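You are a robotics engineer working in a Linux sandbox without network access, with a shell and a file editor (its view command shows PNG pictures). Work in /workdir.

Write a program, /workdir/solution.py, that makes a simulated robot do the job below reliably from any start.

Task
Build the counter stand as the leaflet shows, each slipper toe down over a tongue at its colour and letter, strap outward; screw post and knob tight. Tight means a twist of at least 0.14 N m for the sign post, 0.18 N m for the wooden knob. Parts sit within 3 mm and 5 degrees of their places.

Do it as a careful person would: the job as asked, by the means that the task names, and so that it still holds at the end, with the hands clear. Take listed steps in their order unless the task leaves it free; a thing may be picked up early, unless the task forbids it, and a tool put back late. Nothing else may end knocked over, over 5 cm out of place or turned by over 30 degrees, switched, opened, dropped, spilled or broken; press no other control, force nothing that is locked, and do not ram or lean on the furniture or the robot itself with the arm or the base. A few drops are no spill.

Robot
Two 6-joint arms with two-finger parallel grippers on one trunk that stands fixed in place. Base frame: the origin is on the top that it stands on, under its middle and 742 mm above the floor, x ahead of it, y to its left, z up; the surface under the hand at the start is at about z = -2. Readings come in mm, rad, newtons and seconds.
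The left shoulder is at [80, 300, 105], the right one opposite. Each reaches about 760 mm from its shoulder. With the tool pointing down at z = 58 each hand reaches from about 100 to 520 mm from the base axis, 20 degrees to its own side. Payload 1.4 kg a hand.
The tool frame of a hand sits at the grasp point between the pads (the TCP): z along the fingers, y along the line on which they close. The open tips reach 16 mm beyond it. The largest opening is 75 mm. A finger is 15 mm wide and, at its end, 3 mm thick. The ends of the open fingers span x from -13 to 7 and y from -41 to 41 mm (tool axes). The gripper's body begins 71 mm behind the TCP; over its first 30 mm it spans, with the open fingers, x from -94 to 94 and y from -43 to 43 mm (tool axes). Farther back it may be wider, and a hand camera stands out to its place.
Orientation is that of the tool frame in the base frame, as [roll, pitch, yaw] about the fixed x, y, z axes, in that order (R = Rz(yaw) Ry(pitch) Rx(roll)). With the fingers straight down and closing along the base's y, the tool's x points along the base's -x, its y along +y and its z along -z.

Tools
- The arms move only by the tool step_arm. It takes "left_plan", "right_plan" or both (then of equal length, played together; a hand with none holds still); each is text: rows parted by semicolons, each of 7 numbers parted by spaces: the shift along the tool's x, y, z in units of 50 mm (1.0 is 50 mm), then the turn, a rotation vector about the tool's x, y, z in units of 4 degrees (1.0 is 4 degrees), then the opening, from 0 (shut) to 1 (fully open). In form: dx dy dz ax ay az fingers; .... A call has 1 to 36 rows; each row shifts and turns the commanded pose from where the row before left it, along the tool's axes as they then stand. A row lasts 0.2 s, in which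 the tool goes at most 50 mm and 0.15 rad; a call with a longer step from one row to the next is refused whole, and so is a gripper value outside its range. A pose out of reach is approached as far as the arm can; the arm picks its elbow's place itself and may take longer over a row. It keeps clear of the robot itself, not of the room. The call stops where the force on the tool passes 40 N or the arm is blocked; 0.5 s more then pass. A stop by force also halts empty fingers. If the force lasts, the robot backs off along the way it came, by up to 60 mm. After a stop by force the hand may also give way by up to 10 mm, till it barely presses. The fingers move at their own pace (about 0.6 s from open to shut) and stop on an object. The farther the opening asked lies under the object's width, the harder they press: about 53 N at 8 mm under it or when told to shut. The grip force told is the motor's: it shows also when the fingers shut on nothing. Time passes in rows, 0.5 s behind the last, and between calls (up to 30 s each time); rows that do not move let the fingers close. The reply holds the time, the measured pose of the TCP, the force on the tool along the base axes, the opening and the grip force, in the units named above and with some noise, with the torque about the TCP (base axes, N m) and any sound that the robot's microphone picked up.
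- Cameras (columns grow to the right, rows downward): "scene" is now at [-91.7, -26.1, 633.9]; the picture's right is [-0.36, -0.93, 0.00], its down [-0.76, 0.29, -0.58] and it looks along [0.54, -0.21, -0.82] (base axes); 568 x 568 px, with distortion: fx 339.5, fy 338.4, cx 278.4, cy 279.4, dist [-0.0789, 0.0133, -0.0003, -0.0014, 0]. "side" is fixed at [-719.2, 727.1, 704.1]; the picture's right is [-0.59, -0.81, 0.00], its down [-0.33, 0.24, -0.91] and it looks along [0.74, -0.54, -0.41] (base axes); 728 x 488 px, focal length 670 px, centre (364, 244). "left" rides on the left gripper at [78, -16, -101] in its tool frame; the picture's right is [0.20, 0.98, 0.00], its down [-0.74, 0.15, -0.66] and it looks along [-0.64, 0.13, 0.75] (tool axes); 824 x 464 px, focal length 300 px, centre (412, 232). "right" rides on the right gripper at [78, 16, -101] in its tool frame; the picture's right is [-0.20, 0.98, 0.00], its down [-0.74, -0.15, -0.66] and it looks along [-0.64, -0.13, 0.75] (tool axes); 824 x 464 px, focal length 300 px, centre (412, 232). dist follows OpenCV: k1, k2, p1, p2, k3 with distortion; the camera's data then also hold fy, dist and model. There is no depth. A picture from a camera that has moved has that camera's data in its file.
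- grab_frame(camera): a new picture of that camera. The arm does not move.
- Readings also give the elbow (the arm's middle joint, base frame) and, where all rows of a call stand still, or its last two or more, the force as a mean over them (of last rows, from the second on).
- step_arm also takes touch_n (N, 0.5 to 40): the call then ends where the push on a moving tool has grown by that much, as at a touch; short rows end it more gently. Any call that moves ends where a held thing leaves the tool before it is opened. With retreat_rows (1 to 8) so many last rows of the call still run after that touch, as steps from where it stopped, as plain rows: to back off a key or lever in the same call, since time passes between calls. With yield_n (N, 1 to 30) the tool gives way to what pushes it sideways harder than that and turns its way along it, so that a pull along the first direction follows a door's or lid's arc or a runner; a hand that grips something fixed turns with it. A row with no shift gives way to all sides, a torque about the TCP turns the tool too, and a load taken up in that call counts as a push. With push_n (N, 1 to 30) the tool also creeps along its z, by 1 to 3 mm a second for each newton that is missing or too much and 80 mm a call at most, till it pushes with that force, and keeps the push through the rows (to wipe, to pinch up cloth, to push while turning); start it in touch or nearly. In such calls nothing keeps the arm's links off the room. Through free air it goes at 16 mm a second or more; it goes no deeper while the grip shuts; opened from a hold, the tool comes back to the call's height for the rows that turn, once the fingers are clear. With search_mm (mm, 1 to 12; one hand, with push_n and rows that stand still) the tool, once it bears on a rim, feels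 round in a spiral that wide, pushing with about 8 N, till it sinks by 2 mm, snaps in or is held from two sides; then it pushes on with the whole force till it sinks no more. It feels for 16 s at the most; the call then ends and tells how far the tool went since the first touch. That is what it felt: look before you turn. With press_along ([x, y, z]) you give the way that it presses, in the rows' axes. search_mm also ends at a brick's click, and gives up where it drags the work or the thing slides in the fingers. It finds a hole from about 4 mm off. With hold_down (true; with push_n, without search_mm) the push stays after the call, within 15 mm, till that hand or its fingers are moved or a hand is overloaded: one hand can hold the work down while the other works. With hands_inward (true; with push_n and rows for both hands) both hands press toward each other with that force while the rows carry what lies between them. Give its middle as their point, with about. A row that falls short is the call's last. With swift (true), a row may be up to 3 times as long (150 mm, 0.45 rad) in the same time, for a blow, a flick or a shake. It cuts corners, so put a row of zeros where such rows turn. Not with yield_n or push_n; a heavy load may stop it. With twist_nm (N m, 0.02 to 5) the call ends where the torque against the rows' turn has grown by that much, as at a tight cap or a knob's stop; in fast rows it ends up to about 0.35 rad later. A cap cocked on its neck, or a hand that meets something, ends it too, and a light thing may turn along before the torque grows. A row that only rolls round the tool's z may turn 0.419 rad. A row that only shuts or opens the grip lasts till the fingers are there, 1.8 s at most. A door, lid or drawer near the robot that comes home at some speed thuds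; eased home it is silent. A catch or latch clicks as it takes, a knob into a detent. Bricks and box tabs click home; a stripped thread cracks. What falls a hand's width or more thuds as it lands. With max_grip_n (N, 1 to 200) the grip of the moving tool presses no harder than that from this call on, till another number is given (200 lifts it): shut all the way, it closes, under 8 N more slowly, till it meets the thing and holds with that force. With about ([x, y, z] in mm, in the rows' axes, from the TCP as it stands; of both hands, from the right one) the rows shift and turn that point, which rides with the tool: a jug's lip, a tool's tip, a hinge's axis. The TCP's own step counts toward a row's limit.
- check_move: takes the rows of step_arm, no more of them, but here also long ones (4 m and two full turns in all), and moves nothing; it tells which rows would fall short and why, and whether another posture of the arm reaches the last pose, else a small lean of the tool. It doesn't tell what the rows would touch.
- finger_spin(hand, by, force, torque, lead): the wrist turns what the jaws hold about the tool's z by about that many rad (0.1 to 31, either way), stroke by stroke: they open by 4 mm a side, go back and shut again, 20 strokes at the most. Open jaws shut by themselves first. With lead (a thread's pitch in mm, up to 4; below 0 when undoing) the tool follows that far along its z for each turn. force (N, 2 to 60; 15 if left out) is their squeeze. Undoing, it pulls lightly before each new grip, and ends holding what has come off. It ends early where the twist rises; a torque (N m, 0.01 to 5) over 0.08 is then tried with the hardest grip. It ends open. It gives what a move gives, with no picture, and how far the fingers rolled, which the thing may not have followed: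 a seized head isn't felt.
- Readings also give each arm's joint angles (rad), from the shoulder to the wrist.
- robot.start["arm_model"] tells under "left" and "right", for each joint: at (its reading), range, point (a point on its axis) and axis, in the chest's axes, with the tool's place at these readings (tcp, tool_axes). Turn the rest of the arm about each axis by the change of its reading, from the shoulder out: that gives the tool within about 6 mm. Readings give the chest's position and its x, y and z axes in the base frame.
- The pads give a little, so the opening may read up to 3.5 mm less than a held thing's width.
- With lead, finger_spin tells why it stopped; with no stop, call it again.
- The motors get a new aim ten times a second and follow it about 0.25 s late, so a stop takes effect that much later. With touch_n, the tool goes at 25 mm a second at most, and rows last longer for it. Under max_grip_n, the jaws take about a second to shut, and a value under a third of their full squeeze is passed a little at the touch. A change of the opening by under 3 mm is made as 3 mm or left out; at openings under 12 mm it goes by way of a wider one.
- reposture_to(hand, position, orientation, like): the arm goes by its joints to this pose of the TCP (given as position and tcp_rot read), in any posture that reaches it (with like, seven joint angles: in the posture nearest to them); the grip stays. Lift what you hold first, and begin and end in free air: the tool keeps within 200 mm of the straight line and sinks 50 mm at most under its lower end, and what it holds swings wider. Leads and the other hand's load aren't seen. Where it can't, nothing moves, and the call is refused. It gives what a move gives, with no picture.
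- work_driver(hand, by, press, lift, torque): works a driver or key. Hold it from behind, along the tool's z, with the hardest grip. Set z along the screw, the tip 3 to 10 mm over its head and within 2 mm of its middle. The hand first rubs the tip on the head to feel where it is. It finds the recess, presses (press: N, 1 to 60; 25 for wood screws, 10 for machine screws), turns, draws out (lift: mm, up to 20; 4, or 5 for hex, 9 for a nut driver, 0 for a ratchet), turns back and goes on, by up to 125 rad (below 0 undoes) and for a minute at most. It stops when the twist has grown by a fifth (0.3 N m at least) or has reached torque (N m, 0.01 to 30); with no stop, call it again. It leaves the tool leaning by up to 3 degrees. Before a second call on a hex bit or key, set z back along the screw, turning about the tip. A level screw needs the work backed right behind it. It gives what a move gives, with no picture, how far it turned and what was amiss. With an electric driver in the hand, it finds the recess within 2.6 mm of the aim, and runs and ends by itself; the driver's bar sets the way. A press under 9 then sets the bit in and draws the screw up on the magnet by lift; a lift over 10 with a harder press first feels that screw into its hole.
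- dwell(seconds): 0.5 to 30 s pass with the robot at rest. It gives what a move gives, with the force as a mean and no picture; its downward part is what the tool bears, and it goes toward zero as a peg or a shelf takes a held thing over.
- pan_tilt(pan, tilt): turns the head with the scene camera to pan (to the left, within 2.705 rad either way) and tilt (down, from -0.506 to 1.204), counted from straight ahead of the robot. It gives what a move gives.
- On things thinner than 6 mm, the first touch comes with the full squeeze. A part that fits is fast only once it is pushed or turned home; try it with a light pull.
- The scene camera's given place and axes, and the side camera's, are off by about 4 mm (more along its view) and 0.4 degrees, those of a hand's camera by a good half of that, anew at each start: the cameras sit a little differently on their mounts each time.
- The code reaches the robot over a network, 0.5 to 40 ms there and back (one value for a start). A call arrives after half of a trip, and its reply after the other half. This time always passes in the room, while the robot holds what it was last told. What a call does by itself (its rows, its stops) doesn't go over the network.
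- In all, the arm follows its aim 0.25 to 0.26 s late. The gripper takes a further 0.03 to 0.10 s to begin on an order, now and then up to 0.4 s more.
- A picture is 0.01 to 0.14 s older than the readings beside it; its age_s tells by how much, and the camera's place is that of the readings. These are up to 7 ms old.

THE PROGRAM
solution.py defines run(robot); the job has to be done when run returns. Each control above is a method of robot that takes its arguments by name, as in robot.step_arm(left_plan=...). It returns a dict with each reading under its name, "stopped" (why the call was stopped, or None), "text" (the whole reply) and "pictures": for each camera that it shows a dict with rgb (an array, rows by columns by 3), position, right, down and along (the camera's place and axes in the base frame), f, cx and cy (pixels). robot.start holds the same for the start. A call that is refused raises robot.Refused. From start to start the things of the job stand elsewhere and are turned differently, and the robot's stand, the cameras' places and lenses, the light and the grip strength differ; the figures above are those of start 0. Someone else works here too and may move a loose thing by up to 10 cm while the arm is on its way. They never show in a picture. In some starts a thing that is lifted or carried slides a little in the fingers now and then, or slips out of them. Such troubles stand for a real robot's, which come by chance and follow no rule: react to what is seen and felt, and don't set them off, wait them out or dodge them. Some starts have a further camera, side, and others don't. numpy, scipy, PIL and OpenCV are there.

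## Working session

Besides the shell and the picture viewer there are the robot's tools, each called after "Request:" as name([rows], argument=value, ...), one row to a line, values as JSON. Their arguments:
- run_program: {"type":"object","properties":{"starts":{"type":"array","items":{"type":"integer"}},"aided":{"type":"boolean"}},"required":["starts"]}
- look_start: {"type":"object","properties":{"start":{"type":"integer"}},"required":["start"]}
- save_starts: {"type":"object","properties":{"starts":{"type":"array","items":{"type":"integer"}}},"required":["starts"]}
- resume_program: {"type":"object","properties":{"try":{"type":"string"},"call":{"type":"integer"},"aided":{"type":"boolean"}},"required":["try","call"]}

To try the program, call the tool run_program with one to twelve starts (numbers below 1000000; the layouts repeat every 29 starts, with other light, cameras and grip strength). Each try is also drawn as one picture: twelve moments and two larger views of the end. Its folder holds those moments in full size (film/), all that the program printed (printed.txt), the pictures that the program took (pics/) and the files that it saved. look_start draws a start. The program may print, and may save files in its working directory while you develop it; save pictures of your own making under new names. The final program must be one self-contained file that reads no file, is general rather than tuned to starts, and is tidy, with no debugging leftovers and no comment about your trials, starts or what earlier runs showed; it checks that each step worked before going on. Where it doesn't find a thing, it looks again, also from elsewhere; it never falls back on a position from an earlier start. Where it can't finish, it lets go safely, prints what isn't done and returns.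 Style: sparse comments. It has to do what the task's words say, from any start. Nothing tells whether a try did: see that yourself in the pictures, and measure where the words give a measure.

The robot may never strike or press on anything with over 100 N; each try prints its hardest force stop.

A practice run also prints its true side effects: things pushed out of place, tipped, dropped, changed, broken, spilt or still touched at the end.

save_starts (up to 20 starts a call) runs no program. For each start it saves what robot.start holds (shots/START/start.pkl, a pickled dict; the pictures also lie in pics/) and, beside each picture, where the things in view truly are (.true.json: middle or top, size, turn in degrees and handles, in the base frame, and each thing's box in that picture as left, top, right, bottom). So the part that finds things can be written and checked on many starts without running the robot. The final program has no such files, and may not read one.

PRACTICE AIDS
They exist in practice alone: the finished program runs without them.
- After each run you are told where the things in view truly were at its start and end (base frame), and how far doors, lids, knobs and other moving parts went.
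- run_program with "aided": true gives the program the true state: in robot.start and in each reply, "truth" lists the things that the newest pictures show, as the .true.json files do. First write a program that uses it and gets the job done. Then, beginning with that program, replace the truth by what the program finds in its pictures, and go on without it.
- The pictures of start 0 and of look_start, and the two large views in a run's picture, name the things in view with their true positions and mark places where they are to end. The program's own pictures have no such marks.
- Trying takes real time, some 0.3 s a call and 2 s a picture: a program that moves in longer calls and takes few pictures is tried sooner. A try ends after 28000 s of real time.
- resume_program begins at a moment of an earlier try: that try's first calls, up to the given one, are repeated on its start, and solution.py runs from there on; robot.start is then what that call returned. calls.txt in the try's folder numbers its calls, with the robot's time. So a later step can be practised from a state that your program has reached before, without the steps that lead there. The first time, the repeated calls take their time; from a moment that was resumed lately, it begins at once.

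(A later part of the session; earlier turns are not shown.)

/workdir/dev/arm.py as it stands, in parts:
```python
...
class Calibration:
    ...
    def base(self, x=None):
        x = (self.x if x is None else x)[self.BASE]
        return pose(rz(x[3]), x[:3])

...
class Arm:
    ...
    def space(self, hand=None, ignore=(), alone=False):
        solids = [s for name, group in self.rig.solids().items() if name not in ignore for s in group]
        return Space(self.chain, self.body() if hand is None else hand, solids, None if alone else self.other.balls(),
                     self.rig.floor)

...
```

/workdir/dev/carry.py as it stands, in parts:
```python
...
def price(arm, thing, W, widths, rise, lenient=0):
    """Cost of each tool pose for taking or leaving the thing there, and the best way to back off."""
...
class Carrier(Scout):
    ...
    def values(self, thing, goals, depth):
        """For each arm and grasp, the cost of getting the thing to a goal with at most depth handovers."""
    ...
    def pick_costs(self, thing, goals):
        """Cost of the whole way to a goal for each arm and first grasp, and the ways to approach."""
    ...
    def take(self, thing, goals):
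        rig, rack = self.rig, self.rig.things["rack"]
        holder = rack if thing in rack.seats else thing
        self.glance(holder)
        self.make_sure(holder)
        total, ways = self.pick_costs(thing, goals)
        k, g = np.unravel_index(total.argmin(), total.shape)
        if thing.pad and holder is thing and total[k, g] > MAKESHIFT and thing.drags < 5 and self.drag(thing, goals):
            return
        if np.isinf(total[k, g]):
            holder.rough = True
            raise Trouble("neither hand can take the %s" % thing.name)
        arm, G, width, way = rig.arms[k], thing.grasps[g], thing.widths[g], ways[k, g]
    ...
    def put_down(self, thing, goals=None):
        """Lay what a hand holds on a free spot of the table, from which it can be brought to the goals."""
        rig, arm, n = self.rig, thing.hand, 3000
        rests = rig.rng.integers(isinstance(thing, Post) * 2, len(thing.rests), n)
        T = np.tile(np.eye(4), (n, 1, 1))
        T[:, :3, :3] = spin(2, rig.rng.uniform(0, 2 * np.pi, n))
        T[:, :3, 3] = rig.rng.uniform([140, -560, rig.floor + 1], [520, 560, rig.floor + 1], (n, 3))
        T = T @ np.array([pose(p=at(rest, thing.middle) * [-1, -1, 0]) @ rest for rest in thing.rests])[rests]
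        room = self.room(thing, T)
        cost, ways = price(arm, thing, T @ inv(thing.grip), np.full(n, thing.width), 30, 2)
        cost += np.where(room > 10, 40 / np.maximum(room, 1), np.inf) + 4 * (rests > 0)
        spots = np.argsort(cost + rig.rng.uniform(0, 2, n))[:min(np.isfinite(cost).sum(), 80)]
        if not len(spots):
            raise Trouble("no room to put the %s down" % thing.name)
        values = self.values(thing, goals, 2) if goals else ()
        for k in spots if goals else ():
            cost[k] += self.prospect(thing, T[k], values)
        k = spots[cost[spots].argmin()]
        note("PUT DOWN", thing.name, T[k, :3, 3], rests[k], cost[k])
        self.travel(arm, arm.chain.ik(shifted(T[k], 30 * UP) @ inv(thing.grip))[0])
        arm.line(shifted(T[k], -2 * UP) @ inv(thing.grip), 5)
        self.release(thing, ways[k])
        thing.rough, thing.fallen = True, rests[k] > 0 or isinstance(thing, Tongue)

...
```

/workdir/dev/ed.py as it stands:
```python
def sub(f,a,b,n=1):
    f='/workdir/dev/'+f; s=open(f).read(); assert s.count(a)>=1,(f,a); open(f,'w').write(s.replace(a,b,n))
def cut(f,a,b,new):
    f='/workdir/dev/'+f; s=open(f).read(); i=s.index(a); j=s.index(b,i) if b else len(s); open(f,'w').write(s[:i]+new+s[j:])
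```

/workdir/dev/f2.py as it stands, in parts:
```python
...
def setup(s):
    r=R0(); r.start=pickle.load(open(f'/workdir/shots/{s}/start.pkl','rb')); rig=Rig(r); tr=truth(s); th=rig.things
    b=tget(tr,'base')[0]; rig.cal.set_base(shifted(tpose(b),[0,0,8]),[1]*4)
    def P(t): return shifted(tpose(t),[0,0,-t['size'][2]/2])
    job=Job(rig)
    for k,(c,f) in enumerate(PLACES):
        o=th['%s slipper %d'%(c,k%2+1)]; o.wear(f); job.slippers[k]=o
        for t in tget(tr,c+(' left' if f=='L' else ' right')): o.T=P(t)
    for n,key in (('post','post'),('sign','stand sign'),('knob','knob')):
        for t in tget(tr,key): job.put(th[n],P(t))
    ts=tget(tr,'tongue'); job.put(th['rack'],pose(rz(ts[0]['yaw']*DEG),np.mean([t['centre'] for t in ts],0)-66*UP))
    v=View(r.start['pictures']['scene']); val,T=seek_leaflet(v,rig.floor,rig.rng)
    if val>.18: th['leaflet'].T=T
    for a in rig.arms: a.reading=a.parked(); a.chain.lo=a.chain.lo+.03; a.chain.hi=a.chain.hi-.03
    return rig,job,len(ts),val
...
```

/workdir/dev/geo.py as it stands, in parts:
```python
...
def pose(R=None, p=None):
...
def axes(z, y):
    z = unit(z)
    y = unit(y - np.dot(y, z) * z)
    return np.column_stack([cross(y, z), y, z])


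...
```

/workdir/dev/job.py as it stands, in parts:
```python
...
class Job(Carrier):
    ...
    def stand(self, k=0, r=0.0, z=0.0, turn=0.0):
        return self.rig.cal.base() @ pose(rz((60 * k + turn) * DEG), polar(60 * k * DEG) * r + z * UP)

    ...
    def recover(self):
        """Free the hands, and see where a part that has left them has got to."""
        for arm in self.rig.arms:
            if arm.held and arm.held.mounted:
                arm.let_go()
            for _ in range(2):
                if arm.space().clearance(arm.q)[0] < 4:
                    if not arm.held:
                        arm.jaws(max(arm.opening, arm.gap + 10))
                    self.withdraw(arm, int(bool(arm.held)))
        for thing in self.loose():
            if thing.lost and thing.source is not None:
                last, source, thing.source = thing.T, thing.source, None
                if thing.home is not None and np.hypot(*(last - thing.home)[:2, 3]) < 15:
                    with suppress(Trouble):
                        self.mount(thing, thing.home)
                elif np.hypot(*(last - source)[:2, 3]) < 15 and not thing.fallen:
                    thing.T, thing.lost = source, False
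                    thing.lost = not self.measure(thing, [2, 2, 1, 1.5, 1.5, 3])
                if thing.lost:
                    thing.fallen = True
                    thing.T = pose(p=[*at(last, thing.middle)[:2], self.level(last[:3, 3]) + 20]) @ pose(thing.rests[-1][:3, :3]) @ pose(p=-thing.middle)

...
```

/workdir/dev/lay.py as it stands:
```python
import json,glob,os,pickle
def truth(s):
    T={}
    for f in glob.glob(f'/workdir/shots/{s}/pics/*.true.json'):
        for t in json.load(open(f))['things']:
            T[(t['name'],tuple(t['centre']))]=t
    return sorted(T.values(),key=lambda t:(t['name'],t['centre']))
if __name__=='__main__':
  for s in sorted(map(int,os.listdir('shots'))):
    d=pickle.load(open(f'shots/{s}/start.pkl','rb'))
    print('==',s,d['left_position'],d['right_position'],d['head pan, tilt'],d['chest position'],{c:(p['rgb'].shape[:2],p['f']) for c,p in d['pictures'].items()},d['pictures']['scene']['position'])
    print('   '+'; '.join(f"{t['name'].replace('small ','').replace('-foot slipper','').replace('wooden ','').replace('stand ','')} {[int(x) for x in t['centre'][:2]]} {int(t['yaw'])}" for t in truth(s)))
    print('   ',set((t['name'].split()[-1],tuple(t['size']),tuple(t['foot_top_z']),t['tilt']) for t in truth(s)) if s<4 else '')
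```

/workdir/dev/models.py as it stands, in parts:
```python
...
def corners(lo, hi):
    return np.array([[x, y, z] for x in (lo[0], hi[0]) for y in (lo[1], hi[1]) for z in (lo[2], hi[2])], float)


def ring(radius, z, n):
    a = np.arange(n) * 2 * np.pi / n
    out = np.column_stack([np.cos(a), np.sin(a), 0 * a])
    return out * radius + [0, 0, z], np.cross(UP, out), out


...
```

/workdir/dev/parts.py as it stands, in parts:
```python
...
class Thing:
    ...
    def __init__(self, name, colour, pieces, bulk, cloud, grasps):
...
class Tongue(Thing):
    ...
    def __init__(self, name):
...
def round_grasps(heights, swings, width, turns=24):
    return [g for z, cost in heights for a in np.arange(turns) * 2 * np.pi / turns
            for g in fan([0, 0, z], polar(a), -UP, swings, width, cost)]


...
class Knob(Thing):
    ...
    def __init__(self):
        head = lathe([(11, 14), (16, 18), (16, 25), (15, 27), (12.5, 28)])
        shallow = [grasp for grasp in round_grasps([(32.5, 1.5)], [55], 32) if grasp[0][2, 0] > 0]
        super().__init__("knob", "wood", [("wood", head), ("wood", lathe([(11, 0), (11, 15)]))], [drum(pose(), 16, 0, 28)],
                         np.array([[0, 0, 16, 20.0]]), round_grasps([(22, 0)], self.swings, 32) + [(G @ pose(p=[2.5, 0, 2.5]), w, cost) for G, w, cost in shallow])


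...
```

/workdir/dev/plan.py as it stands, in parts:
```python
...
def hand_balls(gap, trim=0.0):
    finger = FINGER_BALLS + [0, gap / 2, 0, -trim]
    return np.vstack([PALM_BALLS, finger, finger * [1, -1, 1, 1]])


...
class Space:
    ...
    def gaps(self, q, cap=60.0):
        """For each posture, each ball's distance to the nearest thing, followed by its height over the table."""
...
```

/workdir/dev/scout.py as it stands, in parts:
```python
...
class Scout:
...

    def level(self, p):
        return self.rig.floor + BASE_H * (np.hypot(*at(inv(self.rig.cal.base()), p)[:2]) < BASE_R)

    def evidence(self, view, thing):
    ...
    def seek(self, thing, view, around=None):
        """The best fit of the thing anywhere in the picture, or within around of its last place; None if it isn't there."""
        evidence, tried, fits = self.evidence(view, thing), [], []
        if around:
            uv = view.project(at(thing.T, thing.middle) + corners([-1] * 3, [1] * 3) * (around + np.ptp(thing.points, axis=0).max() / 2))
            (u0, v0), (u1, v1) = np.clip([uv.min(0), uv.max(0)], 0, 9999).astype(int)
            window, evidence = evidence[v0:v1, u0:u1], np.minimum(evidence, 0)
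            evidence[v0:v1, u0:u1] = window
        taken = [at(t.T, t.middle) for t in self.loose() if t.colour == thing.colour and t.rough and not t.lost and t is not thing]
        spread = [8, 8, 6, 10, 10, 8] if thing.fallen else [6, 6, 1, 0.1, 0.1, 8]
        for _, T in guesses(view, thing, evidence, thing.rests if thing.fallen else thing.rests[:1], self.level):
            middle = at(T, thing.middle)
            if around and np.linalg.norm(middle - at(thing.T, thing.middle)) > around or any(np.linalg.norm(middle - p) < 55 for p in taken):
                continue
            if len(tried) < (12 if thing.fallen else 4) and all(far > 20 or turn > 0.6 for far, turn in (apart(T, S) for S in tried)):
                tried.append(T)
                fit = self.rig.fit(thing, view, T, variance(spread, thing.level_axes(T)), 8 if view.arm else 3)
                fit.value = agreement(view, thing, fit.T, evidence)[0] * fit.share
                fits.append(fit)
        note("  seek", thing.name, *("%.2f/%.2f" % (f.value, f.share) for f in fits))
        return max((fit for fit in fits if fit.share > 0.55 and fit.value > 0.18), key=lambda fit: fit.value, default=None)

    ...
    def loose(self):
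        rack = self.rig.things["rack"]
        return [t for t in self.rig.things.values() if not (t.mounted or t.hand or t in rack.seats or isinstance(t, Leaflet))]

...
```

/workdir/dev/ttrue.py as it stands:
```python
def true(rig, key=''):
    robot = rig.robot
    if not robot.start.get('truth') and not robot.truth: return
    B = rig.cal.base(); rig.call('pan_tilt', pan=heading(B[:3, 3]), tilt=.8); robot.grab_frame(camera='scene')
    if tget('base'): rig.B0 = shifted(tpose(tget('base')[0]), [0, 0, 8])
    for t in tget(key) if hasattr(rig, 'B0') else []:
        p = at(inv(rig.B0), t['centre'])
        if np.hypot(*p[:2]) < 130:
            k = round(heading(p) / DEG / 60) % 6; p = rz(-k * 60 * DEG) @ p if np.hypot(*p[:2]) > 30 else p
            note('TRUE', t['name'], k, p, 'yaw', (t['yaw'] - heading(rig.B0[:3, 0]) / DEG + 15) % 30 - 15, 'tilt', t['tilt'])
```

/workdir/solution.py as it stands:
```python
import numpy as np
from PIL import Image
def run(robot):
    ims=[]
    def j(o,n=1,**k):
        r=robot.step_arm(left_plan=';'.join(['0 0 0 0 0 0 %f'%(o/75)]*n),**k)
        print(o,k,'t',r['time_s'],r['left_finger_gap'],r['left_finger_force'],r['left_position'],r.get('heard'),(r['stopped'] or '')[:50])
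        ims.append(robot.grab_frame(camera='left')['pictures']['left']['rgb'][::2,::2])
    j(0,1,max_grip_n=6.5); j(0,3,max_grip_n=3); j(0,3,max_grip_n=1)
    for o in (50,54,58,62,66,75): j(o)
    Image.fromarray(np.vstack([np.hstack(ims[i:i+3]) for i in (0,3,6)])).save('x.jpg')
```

```bash
cd /workdir/dev; python3 - <<'EOF'
from ed import *
sub('f2.py',"    for a in rig.arms: a.reading","    rig.table=ConvexHull(np.vstack([at(t.T, t.points) for t in job.loose() if t.T is not None] + [at(rig.cal.base(), ring(BASE_R, 0, 12)[0]), corners([20, -345, 0], [100, 345, 0])])[:,:2]).equations\n    for a in rig.arms: a.reading")
EOF
cat > f4.py <<'EOF'
from f2 import *
import lib
lib.note=print
for s in (5,7,10,15,19):
    rig,job,nt,val=setup(s); th=rig.things; th['post'].T=job.stand(); th['sign'].T=job.stand(z=190); o=th['knob']; out=[]
    for k in range(6): job.slippers[k].T=job.stand(k,62,82)@pose(axes([1,0,0],-UP))
    for t in list(th['rack'].seats): t.T=None
    goals=job.goals(o); v=job.values(o,goals,0); sh=o.costs>1
    print(s,o.T[:2,3],[x[sh].min() for x in v],[np.isfinite(price(a,o,o.T@o.grasps,o.widths,o.lift)[0][sh]).sum() for a in rig.arms])
    total,ways=job.pick_costs(o,goals); k,g=np.unravel_index(total.argmin(),total.shape); arm=rig.arms[k]
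    o.hand,arm.held,o.grip,o.width=arm,o,inv(o.grasps[g]),o.widths[g]
    try: job.put_down(o,goals)
    except AttributeError: pass
EOF
python3 f4.py
```

```text
5 [128. 112.] [np.float64(inf), np.float64(inf)] [np.int64(3), np.int64(3)]
PUT DOWN knob [235.49  30.6   -8.  ] 0 50.62539521149321
7 [ 136. -214.] [np.float64(inf), np.float64(inf)] [np.int64(1), np.int64(0)]
PUT DOWN knob [291.74 236.22  -8.  ] 0 50.832298308983496
10 [ 277. -340.] [np.float64(inf), np.float64(inf)] [np.int64(0), np.int64(8)]
PUT DOWN knob [ 270.82 -515.95   -1.  ] 0 50.597269301169426
15 [252. 199.] [np.float64(inf), np.float64(inf)] [np.int64(4), np.int64(1)]
PUT DOWN knob [249.53 147.29  -1.  ] 0 50.675267608836
19 [184. 221.] [np.float64(inf), np.float64(inf)] [np.int64(0), np.int64(0)]
PUT DOWN knob [ 328.73 -137.57   -1.  ] 0 6.483941162804028
```

```bash
cd /workdir/dev; cat > f5.py <<'EOF'
from f2 import *
for s in (10,19):
    rig,job,nt,val=setup(s); th=rig.things; th['post'].T=job.stand(); th['sign'].T=job.stand(z=190); o=th['knob']; out=[]
    sh=np.flatnonzero(o.costs>1); G=o.grasps[sh[0]]; print(G, len(sh), np.unique(o.kinds[1][sh]))
    for a in rig.arms:
        print(np.array(job.arc(a,o,job.stand(z=248),G,42))/DEG)
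        W=np.array([g.T@G for g in job.goals(o)]); print(price(a,o,W,np.full(24,32),22)[0], a.chain.ik(W)[1].max())
        k=a.chain.ik(W)[1].argmax(); gaps=a.space(hand_balls(42,7),['knob'],True).gaps(a.chain.ik(W[k])[0],25); print(gaps.min(),gaps.argmin())
EOF
python3 f5.py
```

```text
[[ 0.    1.    0.    0.  ]
 [ 0.57  0.    0.82  3.48]
 [ 0.82  0.   -0.57 33.11]
 [ 0.    0.    0.    1.  ]] 24 [15]
[0. 0.]
[inf inf inf inf inf inf inf inf inf inf inf inf inf inf inf inf inf inf inf inf inf inf inf inf] -0.7362472306756978
25.0 0
[0. 0.]
[inf inf inf inf inf inf inf inf inf inf inf inf inf inf inf inf inf inf inf inf inf inf inf inf] -0.026375242255936016
25.0 0
[[ 0.    1.    0.    0.  ]
 [ 0.57  0.    0.82  3.48]
 [ 0.82  0.   -0.57 33.11]
 [ 0.    0.    0.    1.  ]] 24 [15]
[0. 0.]
[inf inf inf inf inf inf inf inf inf inf inf inf inf inf inf inf inf inf inf inf inf inf inf inf] -0.014595905673120857
25.0 0
[0. 0.]
[inf inf inf inf inf inf inf inf inf inf inf inf inf inf inf inf inf inf inf inf inf inf inf inf] -0.3276736749133229
3.891800656511389 42
```

```bash
cd /workdir/dev; cat > e.py <<'EOF'
from ed import *
cut('parts.py','        shallow = [','        super().__init__("knob"','')
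sub('parts.py','[(G @ pose(p=[2.5, 0, 2.5]), w, cost) for G, w, cost in shallow])','round_grasps([(27, 1)], (49, 58, 64), 32))')
sub('carry.py','''        T = T @ np.array([pose(p=at(rest, thing.middle) * [-1, -1, 0]) @ rest for rest in thing.rests])[rests]
        room = self.room(thing, T)
''','''        raised = (np.arange(n) < 600) & (rests == 0) & isinstance(thing, Knob) & (not rack.seats)
        T[raised, :3, 3] = at(rack.T, np.outer(rig.rng.integers(-2, 3, raised.sum()), [0, 40, 0]) + 23 * UP)
        T = T @ np.array([pose(p=at(rest, thing.middle) * [-1, -1, 0]) @ rest for rest in thing.rests])[rests]
        room = np.where(raised, 11, self.room(thing, T))
''')
sub('carry.py','rig, arm, n = self.rig, thing.hand, 3000\n        rests','rig, arm, rack, n = self.rig, thing.hand, self.rig.things["rack"], 3000\n        rests')
sub('carry.py','''on a free spot of the table, from which it can be brought to the goals."""''','''on a free spot from which it can be brought to the goals; the knob may go on the rack."""''')
sub('carry.py','np.argsort(cost + rig.rng.uniform(0, 2, n))','np.argsort(cost + rig.rng.uniform(0, 2, n) - 3.5 * raised)')
sub('carry.py','thing.rough, thing.fallen = True, rests[k] > 0 or isinstance(thing, Tongue)','''thing.T[2, 3] = T[k, 2, 3] - 1
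        thing.rough, thing.fallen = not raised[k], rests[k] > 0 or isinstance(thing, Tongue)''')
sub('scout.py','''        return self.rig.floor + BASE_H * (np.hypot(*at(inv(self.rig.cal.base()), p)[:2]) < BASE_R)
''','''        rig, rack = self.rig, self.rig.things["rack"]
        on_rack = not rack.seats and rack.T is not None and (np.abs(at(inv(rack.T), p)[:2]) < [25, 115]).all()
        return rig.floor + BASE_H * (np.hypot(*at(inv(rig.cal.base()), p)[:2]) < BASE_R) + 22 * (on_rack and thing is not rack)
''')
sub('scout.py','def level(self, p):','def level(self, thing, p):')
sub('scout.py','thing.rests[:1], self.level)','thing.rests[:1], lambda p: self.level(thing, p))')
sub('job.py','self.level(last[:3, 3])','self.level(thing, last[:3, 3])')
EOF
python3 e.py; sed -i 's/    for t in list(th\[.rack.\].seats): t.T=None/&\n    th["rack"].fill({})/; s/o.costs>1/o.costs>.5/' f4.py; python3 f4.py; cat see.py | sed -n 1,96p
```

```text
5 [128. 112.] [np.float64(2.9702628674196325), np.float64(inf)] [np.int64(9), np.int64(9)]
PUT DOWN knob [235.49  30.6   -8.  ] 0 50.62539521149321
7 [ 136. -214.] [np.float64(inf), np.float64(2.9400539165453217)] [np.int64(8), np.int64(2)]
PUT DOWN knob [265.72  31.15  14.  ] 0 10.313126406354332
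10 [ 277. -340.] [np.float64(inf), np.float64(2.9863220128644725)] [np.int64(0), np.int64(17)]
PUT DOWN knob [304.28 -77.64  21.  ] 0 11.360761311043852
15 [252. 199.] [np.float64(2.9964668514203674), np.float64(inf)] [np.int64(7), np.int64(9)]
PUT DOWN knob [260.56  72.43  -1.  ] 0 50.662358121152394
19 [184. 221.] [np.float64(2.9036205677435394), np.float64(6.384611194802523)] [np.int64(3), np.int64(5)]
PUT DOWN knob [ 367.3  -198.85   -1.  ] 0 4.9910179316637375
def top_view(view, name, T, half, cell):
    g = np.arange(-half, half + cell / 2, cell)
    X, Y = np.meshgrid(g, g)
    C = at(inv(view.T) @ T, np.stack([X, Y, 0 * X], -1))
    uv = view.pixels(C)
    return sample(view.map(name), uv), view.shows(uv) & (C[..., 2] > 30)


def label_stamp(colour, turn, cell):
    n = int(130 / cell)
    stamp = np.zeros((2 * n + 1, 2 * n + 1), np.float32)
    for pad, value in ((7, -0.7), (0, 1)):
        for k in range(6):
            if PLACES[k][0] == colour:
                P = [[94 - pad, -24 - pad, 0], [118 + pad, -24 - pad, 0], [118 + pad, 24 + pad, 0], [94 - pad, 24 + pad, 0]]
                P = at(pose(rz(turn + k * 60 * DEG)), P)[:, :2] / cell + n
                cv2.fillConvexPoly(stamp, (P * 16).round().astype(np.int32), value, shift=4)
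    return stamp


def seek_base(view, T, half, turns, cell=3.0):
    """Best match of the six labels in the plane of T, within half of its origin."""
    tops = {c: np.multiply(*top_view(view, c, T, half + 130, cell)) for c in ("purple", "teal", "orange")}
    best = (-1, T)
    for turn in turns:
        score = sum(np.sqrt(np.maximum(cv2.matchTemplate(top, label_stamp(c, turn, cell), cv2.TM_CCORR), 0))
                    for c, top in tops.items()) * cell / (3 * 48)
        _, peak, _, where = cv2.minMaxLoc(score)
        if peak > best[0]:
            x, y = (np.array(where) + int(130 / cell)) * cell - half - 130
            best = (peak, T @ pose(rz(turn), [x, y, 0]))
    return best


def seek_leaflet(view, floor, rng):
    """Pose of the leaflet's foot, by its title and figures."""
    P = np.mgrid[0:1, -205:206:10, 5:300:10].reshape(3, -1).T
    ink = np.any([(P[:, 1] > a) & (P[:, 1] < b) & (P[:, 2] > c) & (P[:, 2] < d) for a, b, c, d in LEAFLET_INK], 0)
    P, dark = at(LEAFLET_LEAN, P), view.map("dark")
    dark = np.minimum(cv2.morphologyEx(dark, cv2.MORPH_TOPHAT, np.ones((31, 31))), 0.9)

    def scores(X, some, blur):
        uv = view.project(P[some] @ spin(2, -X[:, 2]) + np.column_stack([X[:, :2], np.full(len(X), floor)])[:, None])
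        seen = sample(cv2.GaussianBlur(dark, (0, 0), blur), uv) * view.shows(uv)
        return seen[:, ink[some]].mean(1) - 0.5 * seen[:, ink[some]].std(1) - seen[:, ~ink[some]].mean(1)

    few = np.r_[np.flatnonzero(ink)[::7], np.flatnonzero(~ink)[::31]]
    X = np.mgrid[300:800:16, -800:800:16, -0.6:0.61:0.08].reshape(3, -1).T
    value = np.concatenate([scores(part, few, 3) for part in np.array_split(X, 8)])
    for size in (1, 0.6, 0.3, 0.15):
        X = np.repeat(X[np.argsort(-value)[:30]], 20, 0) + rng.normal(size=(600, 3)) * [9, 9, 0.05] * size
        value = scores(X, slice(None), 1 + 1.5 * size)
    x, y, turn = X[value.argmax()]
    return value.max(), pose(rz(turn), [x, y, floor])


def stencil(view, thing, T):
    """Weights of the pixels in and round the thing's silhouette, and the place of their corner in the picture."""
    loops = [view.project(at(T, P)) for colour, P in thing.pieces if colour]
    lo, hi = (np.clip(f(np.vstack(loops), 0), -150, [view.w + 150, view.h + 150]) for f in (np.min, np.max))
    rim = int(2 + (hi - lo).min() / 15)
    lo = lo.astype(int) - rim - 2
    inside = np.zeros((hi - lo + rim + 3).astype(int)[::-1], np.uint8)
    for loop in loops:
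        cv2.fillConvexPoly(inside, cv2.convexHull(np.clip((loop - lo) * 8, -3e4, 3e4).astype(np.int32)), 1, shift=3)
    weights = 1.6 * inside - 0.6 * cv2.dilate(inside, np.ones((2 * rim + 1,) * 2))
    return (weights / max(np.abs(weights).sum(), 1)).astype(np.float32), lo


def agreement(view, thing, T, evidence, slide=0):
    """How well the silhouette covers the evidence when it may slide by so many pixels, and the pose where it does."""
    weights, lo = stencil(view, thing, T)
    size = np.array(weights.shape[::-1]) + 2 * slide
    window = cv2.warpAffine(evidence, np.column_stack([np.eye(2), slide - lo]), tuple(size.tolist()), flags=cv2.INTER_NEAREST)
    _, peak, _, where = cv2.minMaxLoc(cv2.matchTemplate(window, weights, cv2.TM_CCORR))
    middle = at(T, thing.middle)
    return peak, shifted(T, view.on_level(view.project(middle) + where - slide, middle[2])[0] - middle)


def guesses(view, thing, evidence, rests, level):
    """Poses at which the thing would explain a patch of its colour, best first."""
    count, _, stats, middles = cv2.connectedComponentsWithStats(cv2.medianBlur((evidence > 0.2).astype(np.uint8), 3))
    found = []
    for k in 1 + np.argsort(-stats[1:, 4])[:8]:
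        p = view.on_level(middles[k], level(np.zeros(3)) + 20)[0]
        for rest in rests:
            z = level(p) + at(rest, thing.middle)[2]
            spot = view.on_level(middles[k], z)[0]
            for turn in np.arange(0, 1 if thing.swings and abs(rest[2, 2]) > 0.99 else 360, 12) * DEG:
                T = pose(rz(turn) @ rest[:3, :3], spot) @ pose(p=-thing.middle)
                weights = stencil(view, thing, T)[0]
                if stats[k, 4] < 0.1 * (weights > 0).sum():
                    break
                peak, T = agreement(view, thing, T, evidence, int(max(*weights.shape, *stats[k, 2:4])) // 2)
                found.append(agreement(view, thing, T, evidence, 3) if peak > 0.15 else (peak, T))
    return sorted((f for f in found if f[0] > 0.2), key=lambda f: -f[0])
```

```bash
cd /workdir; ls; ls dev; wc -l dev/{geo,kin,plan,vis,models,parts,see,arm,scout,carry,job,devtools,ttrue,t15,t16}.py; cat dev/build.sh
```

```text
__pycache__
dev
pics
runs
shots
solution.py
start0
v
arm.py
build.sh
carry.py
cp.py
devtools.py
e.py
ed.py
f1.py
f2.py
f3.py
f4.py
f5.py
fall.sh
geo.py
job.py
kin.py
lay.py
lg.sh
lib.py
mkcp.py
models.py
mont.py
old
parts.py
plan.py
q.py
s1.py
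s2.py
s3.py
s4.py
scout.py
see.py
t10.py
t12.py
t13.py
t14.py
t15.py
t16.py
tboot.py
tlib.py
ttrue.py
vis.py
    95 dev/geo.py
    70 dev/kin.py
   157 dev/plan.py
   164 dev/vis.py
   126 dev/models.py
   226 dev/parts.py
    96 dev/see.py
   571 dev/arm.py
   262 dev/scout.py
   375 dev/carry.py
   428 dev/job.py
    72 dev/devtools.py
    10 dev/ttrue.py
    12 dev/t15.py
    16 dev/t16.py
  2680 total
cd /workdir/dev; for f in geo kin plan vis models parts see arm scout carry job; do [ -f $f.py ] && { cat $f.py; echo; echo; }; done > ../solution.py; cat devtools.py ttrue.py "$@" >> ../solution.py; echo "run = safe(run)" >> ../solution.py; python3 -m py_compile ../solution.py
```

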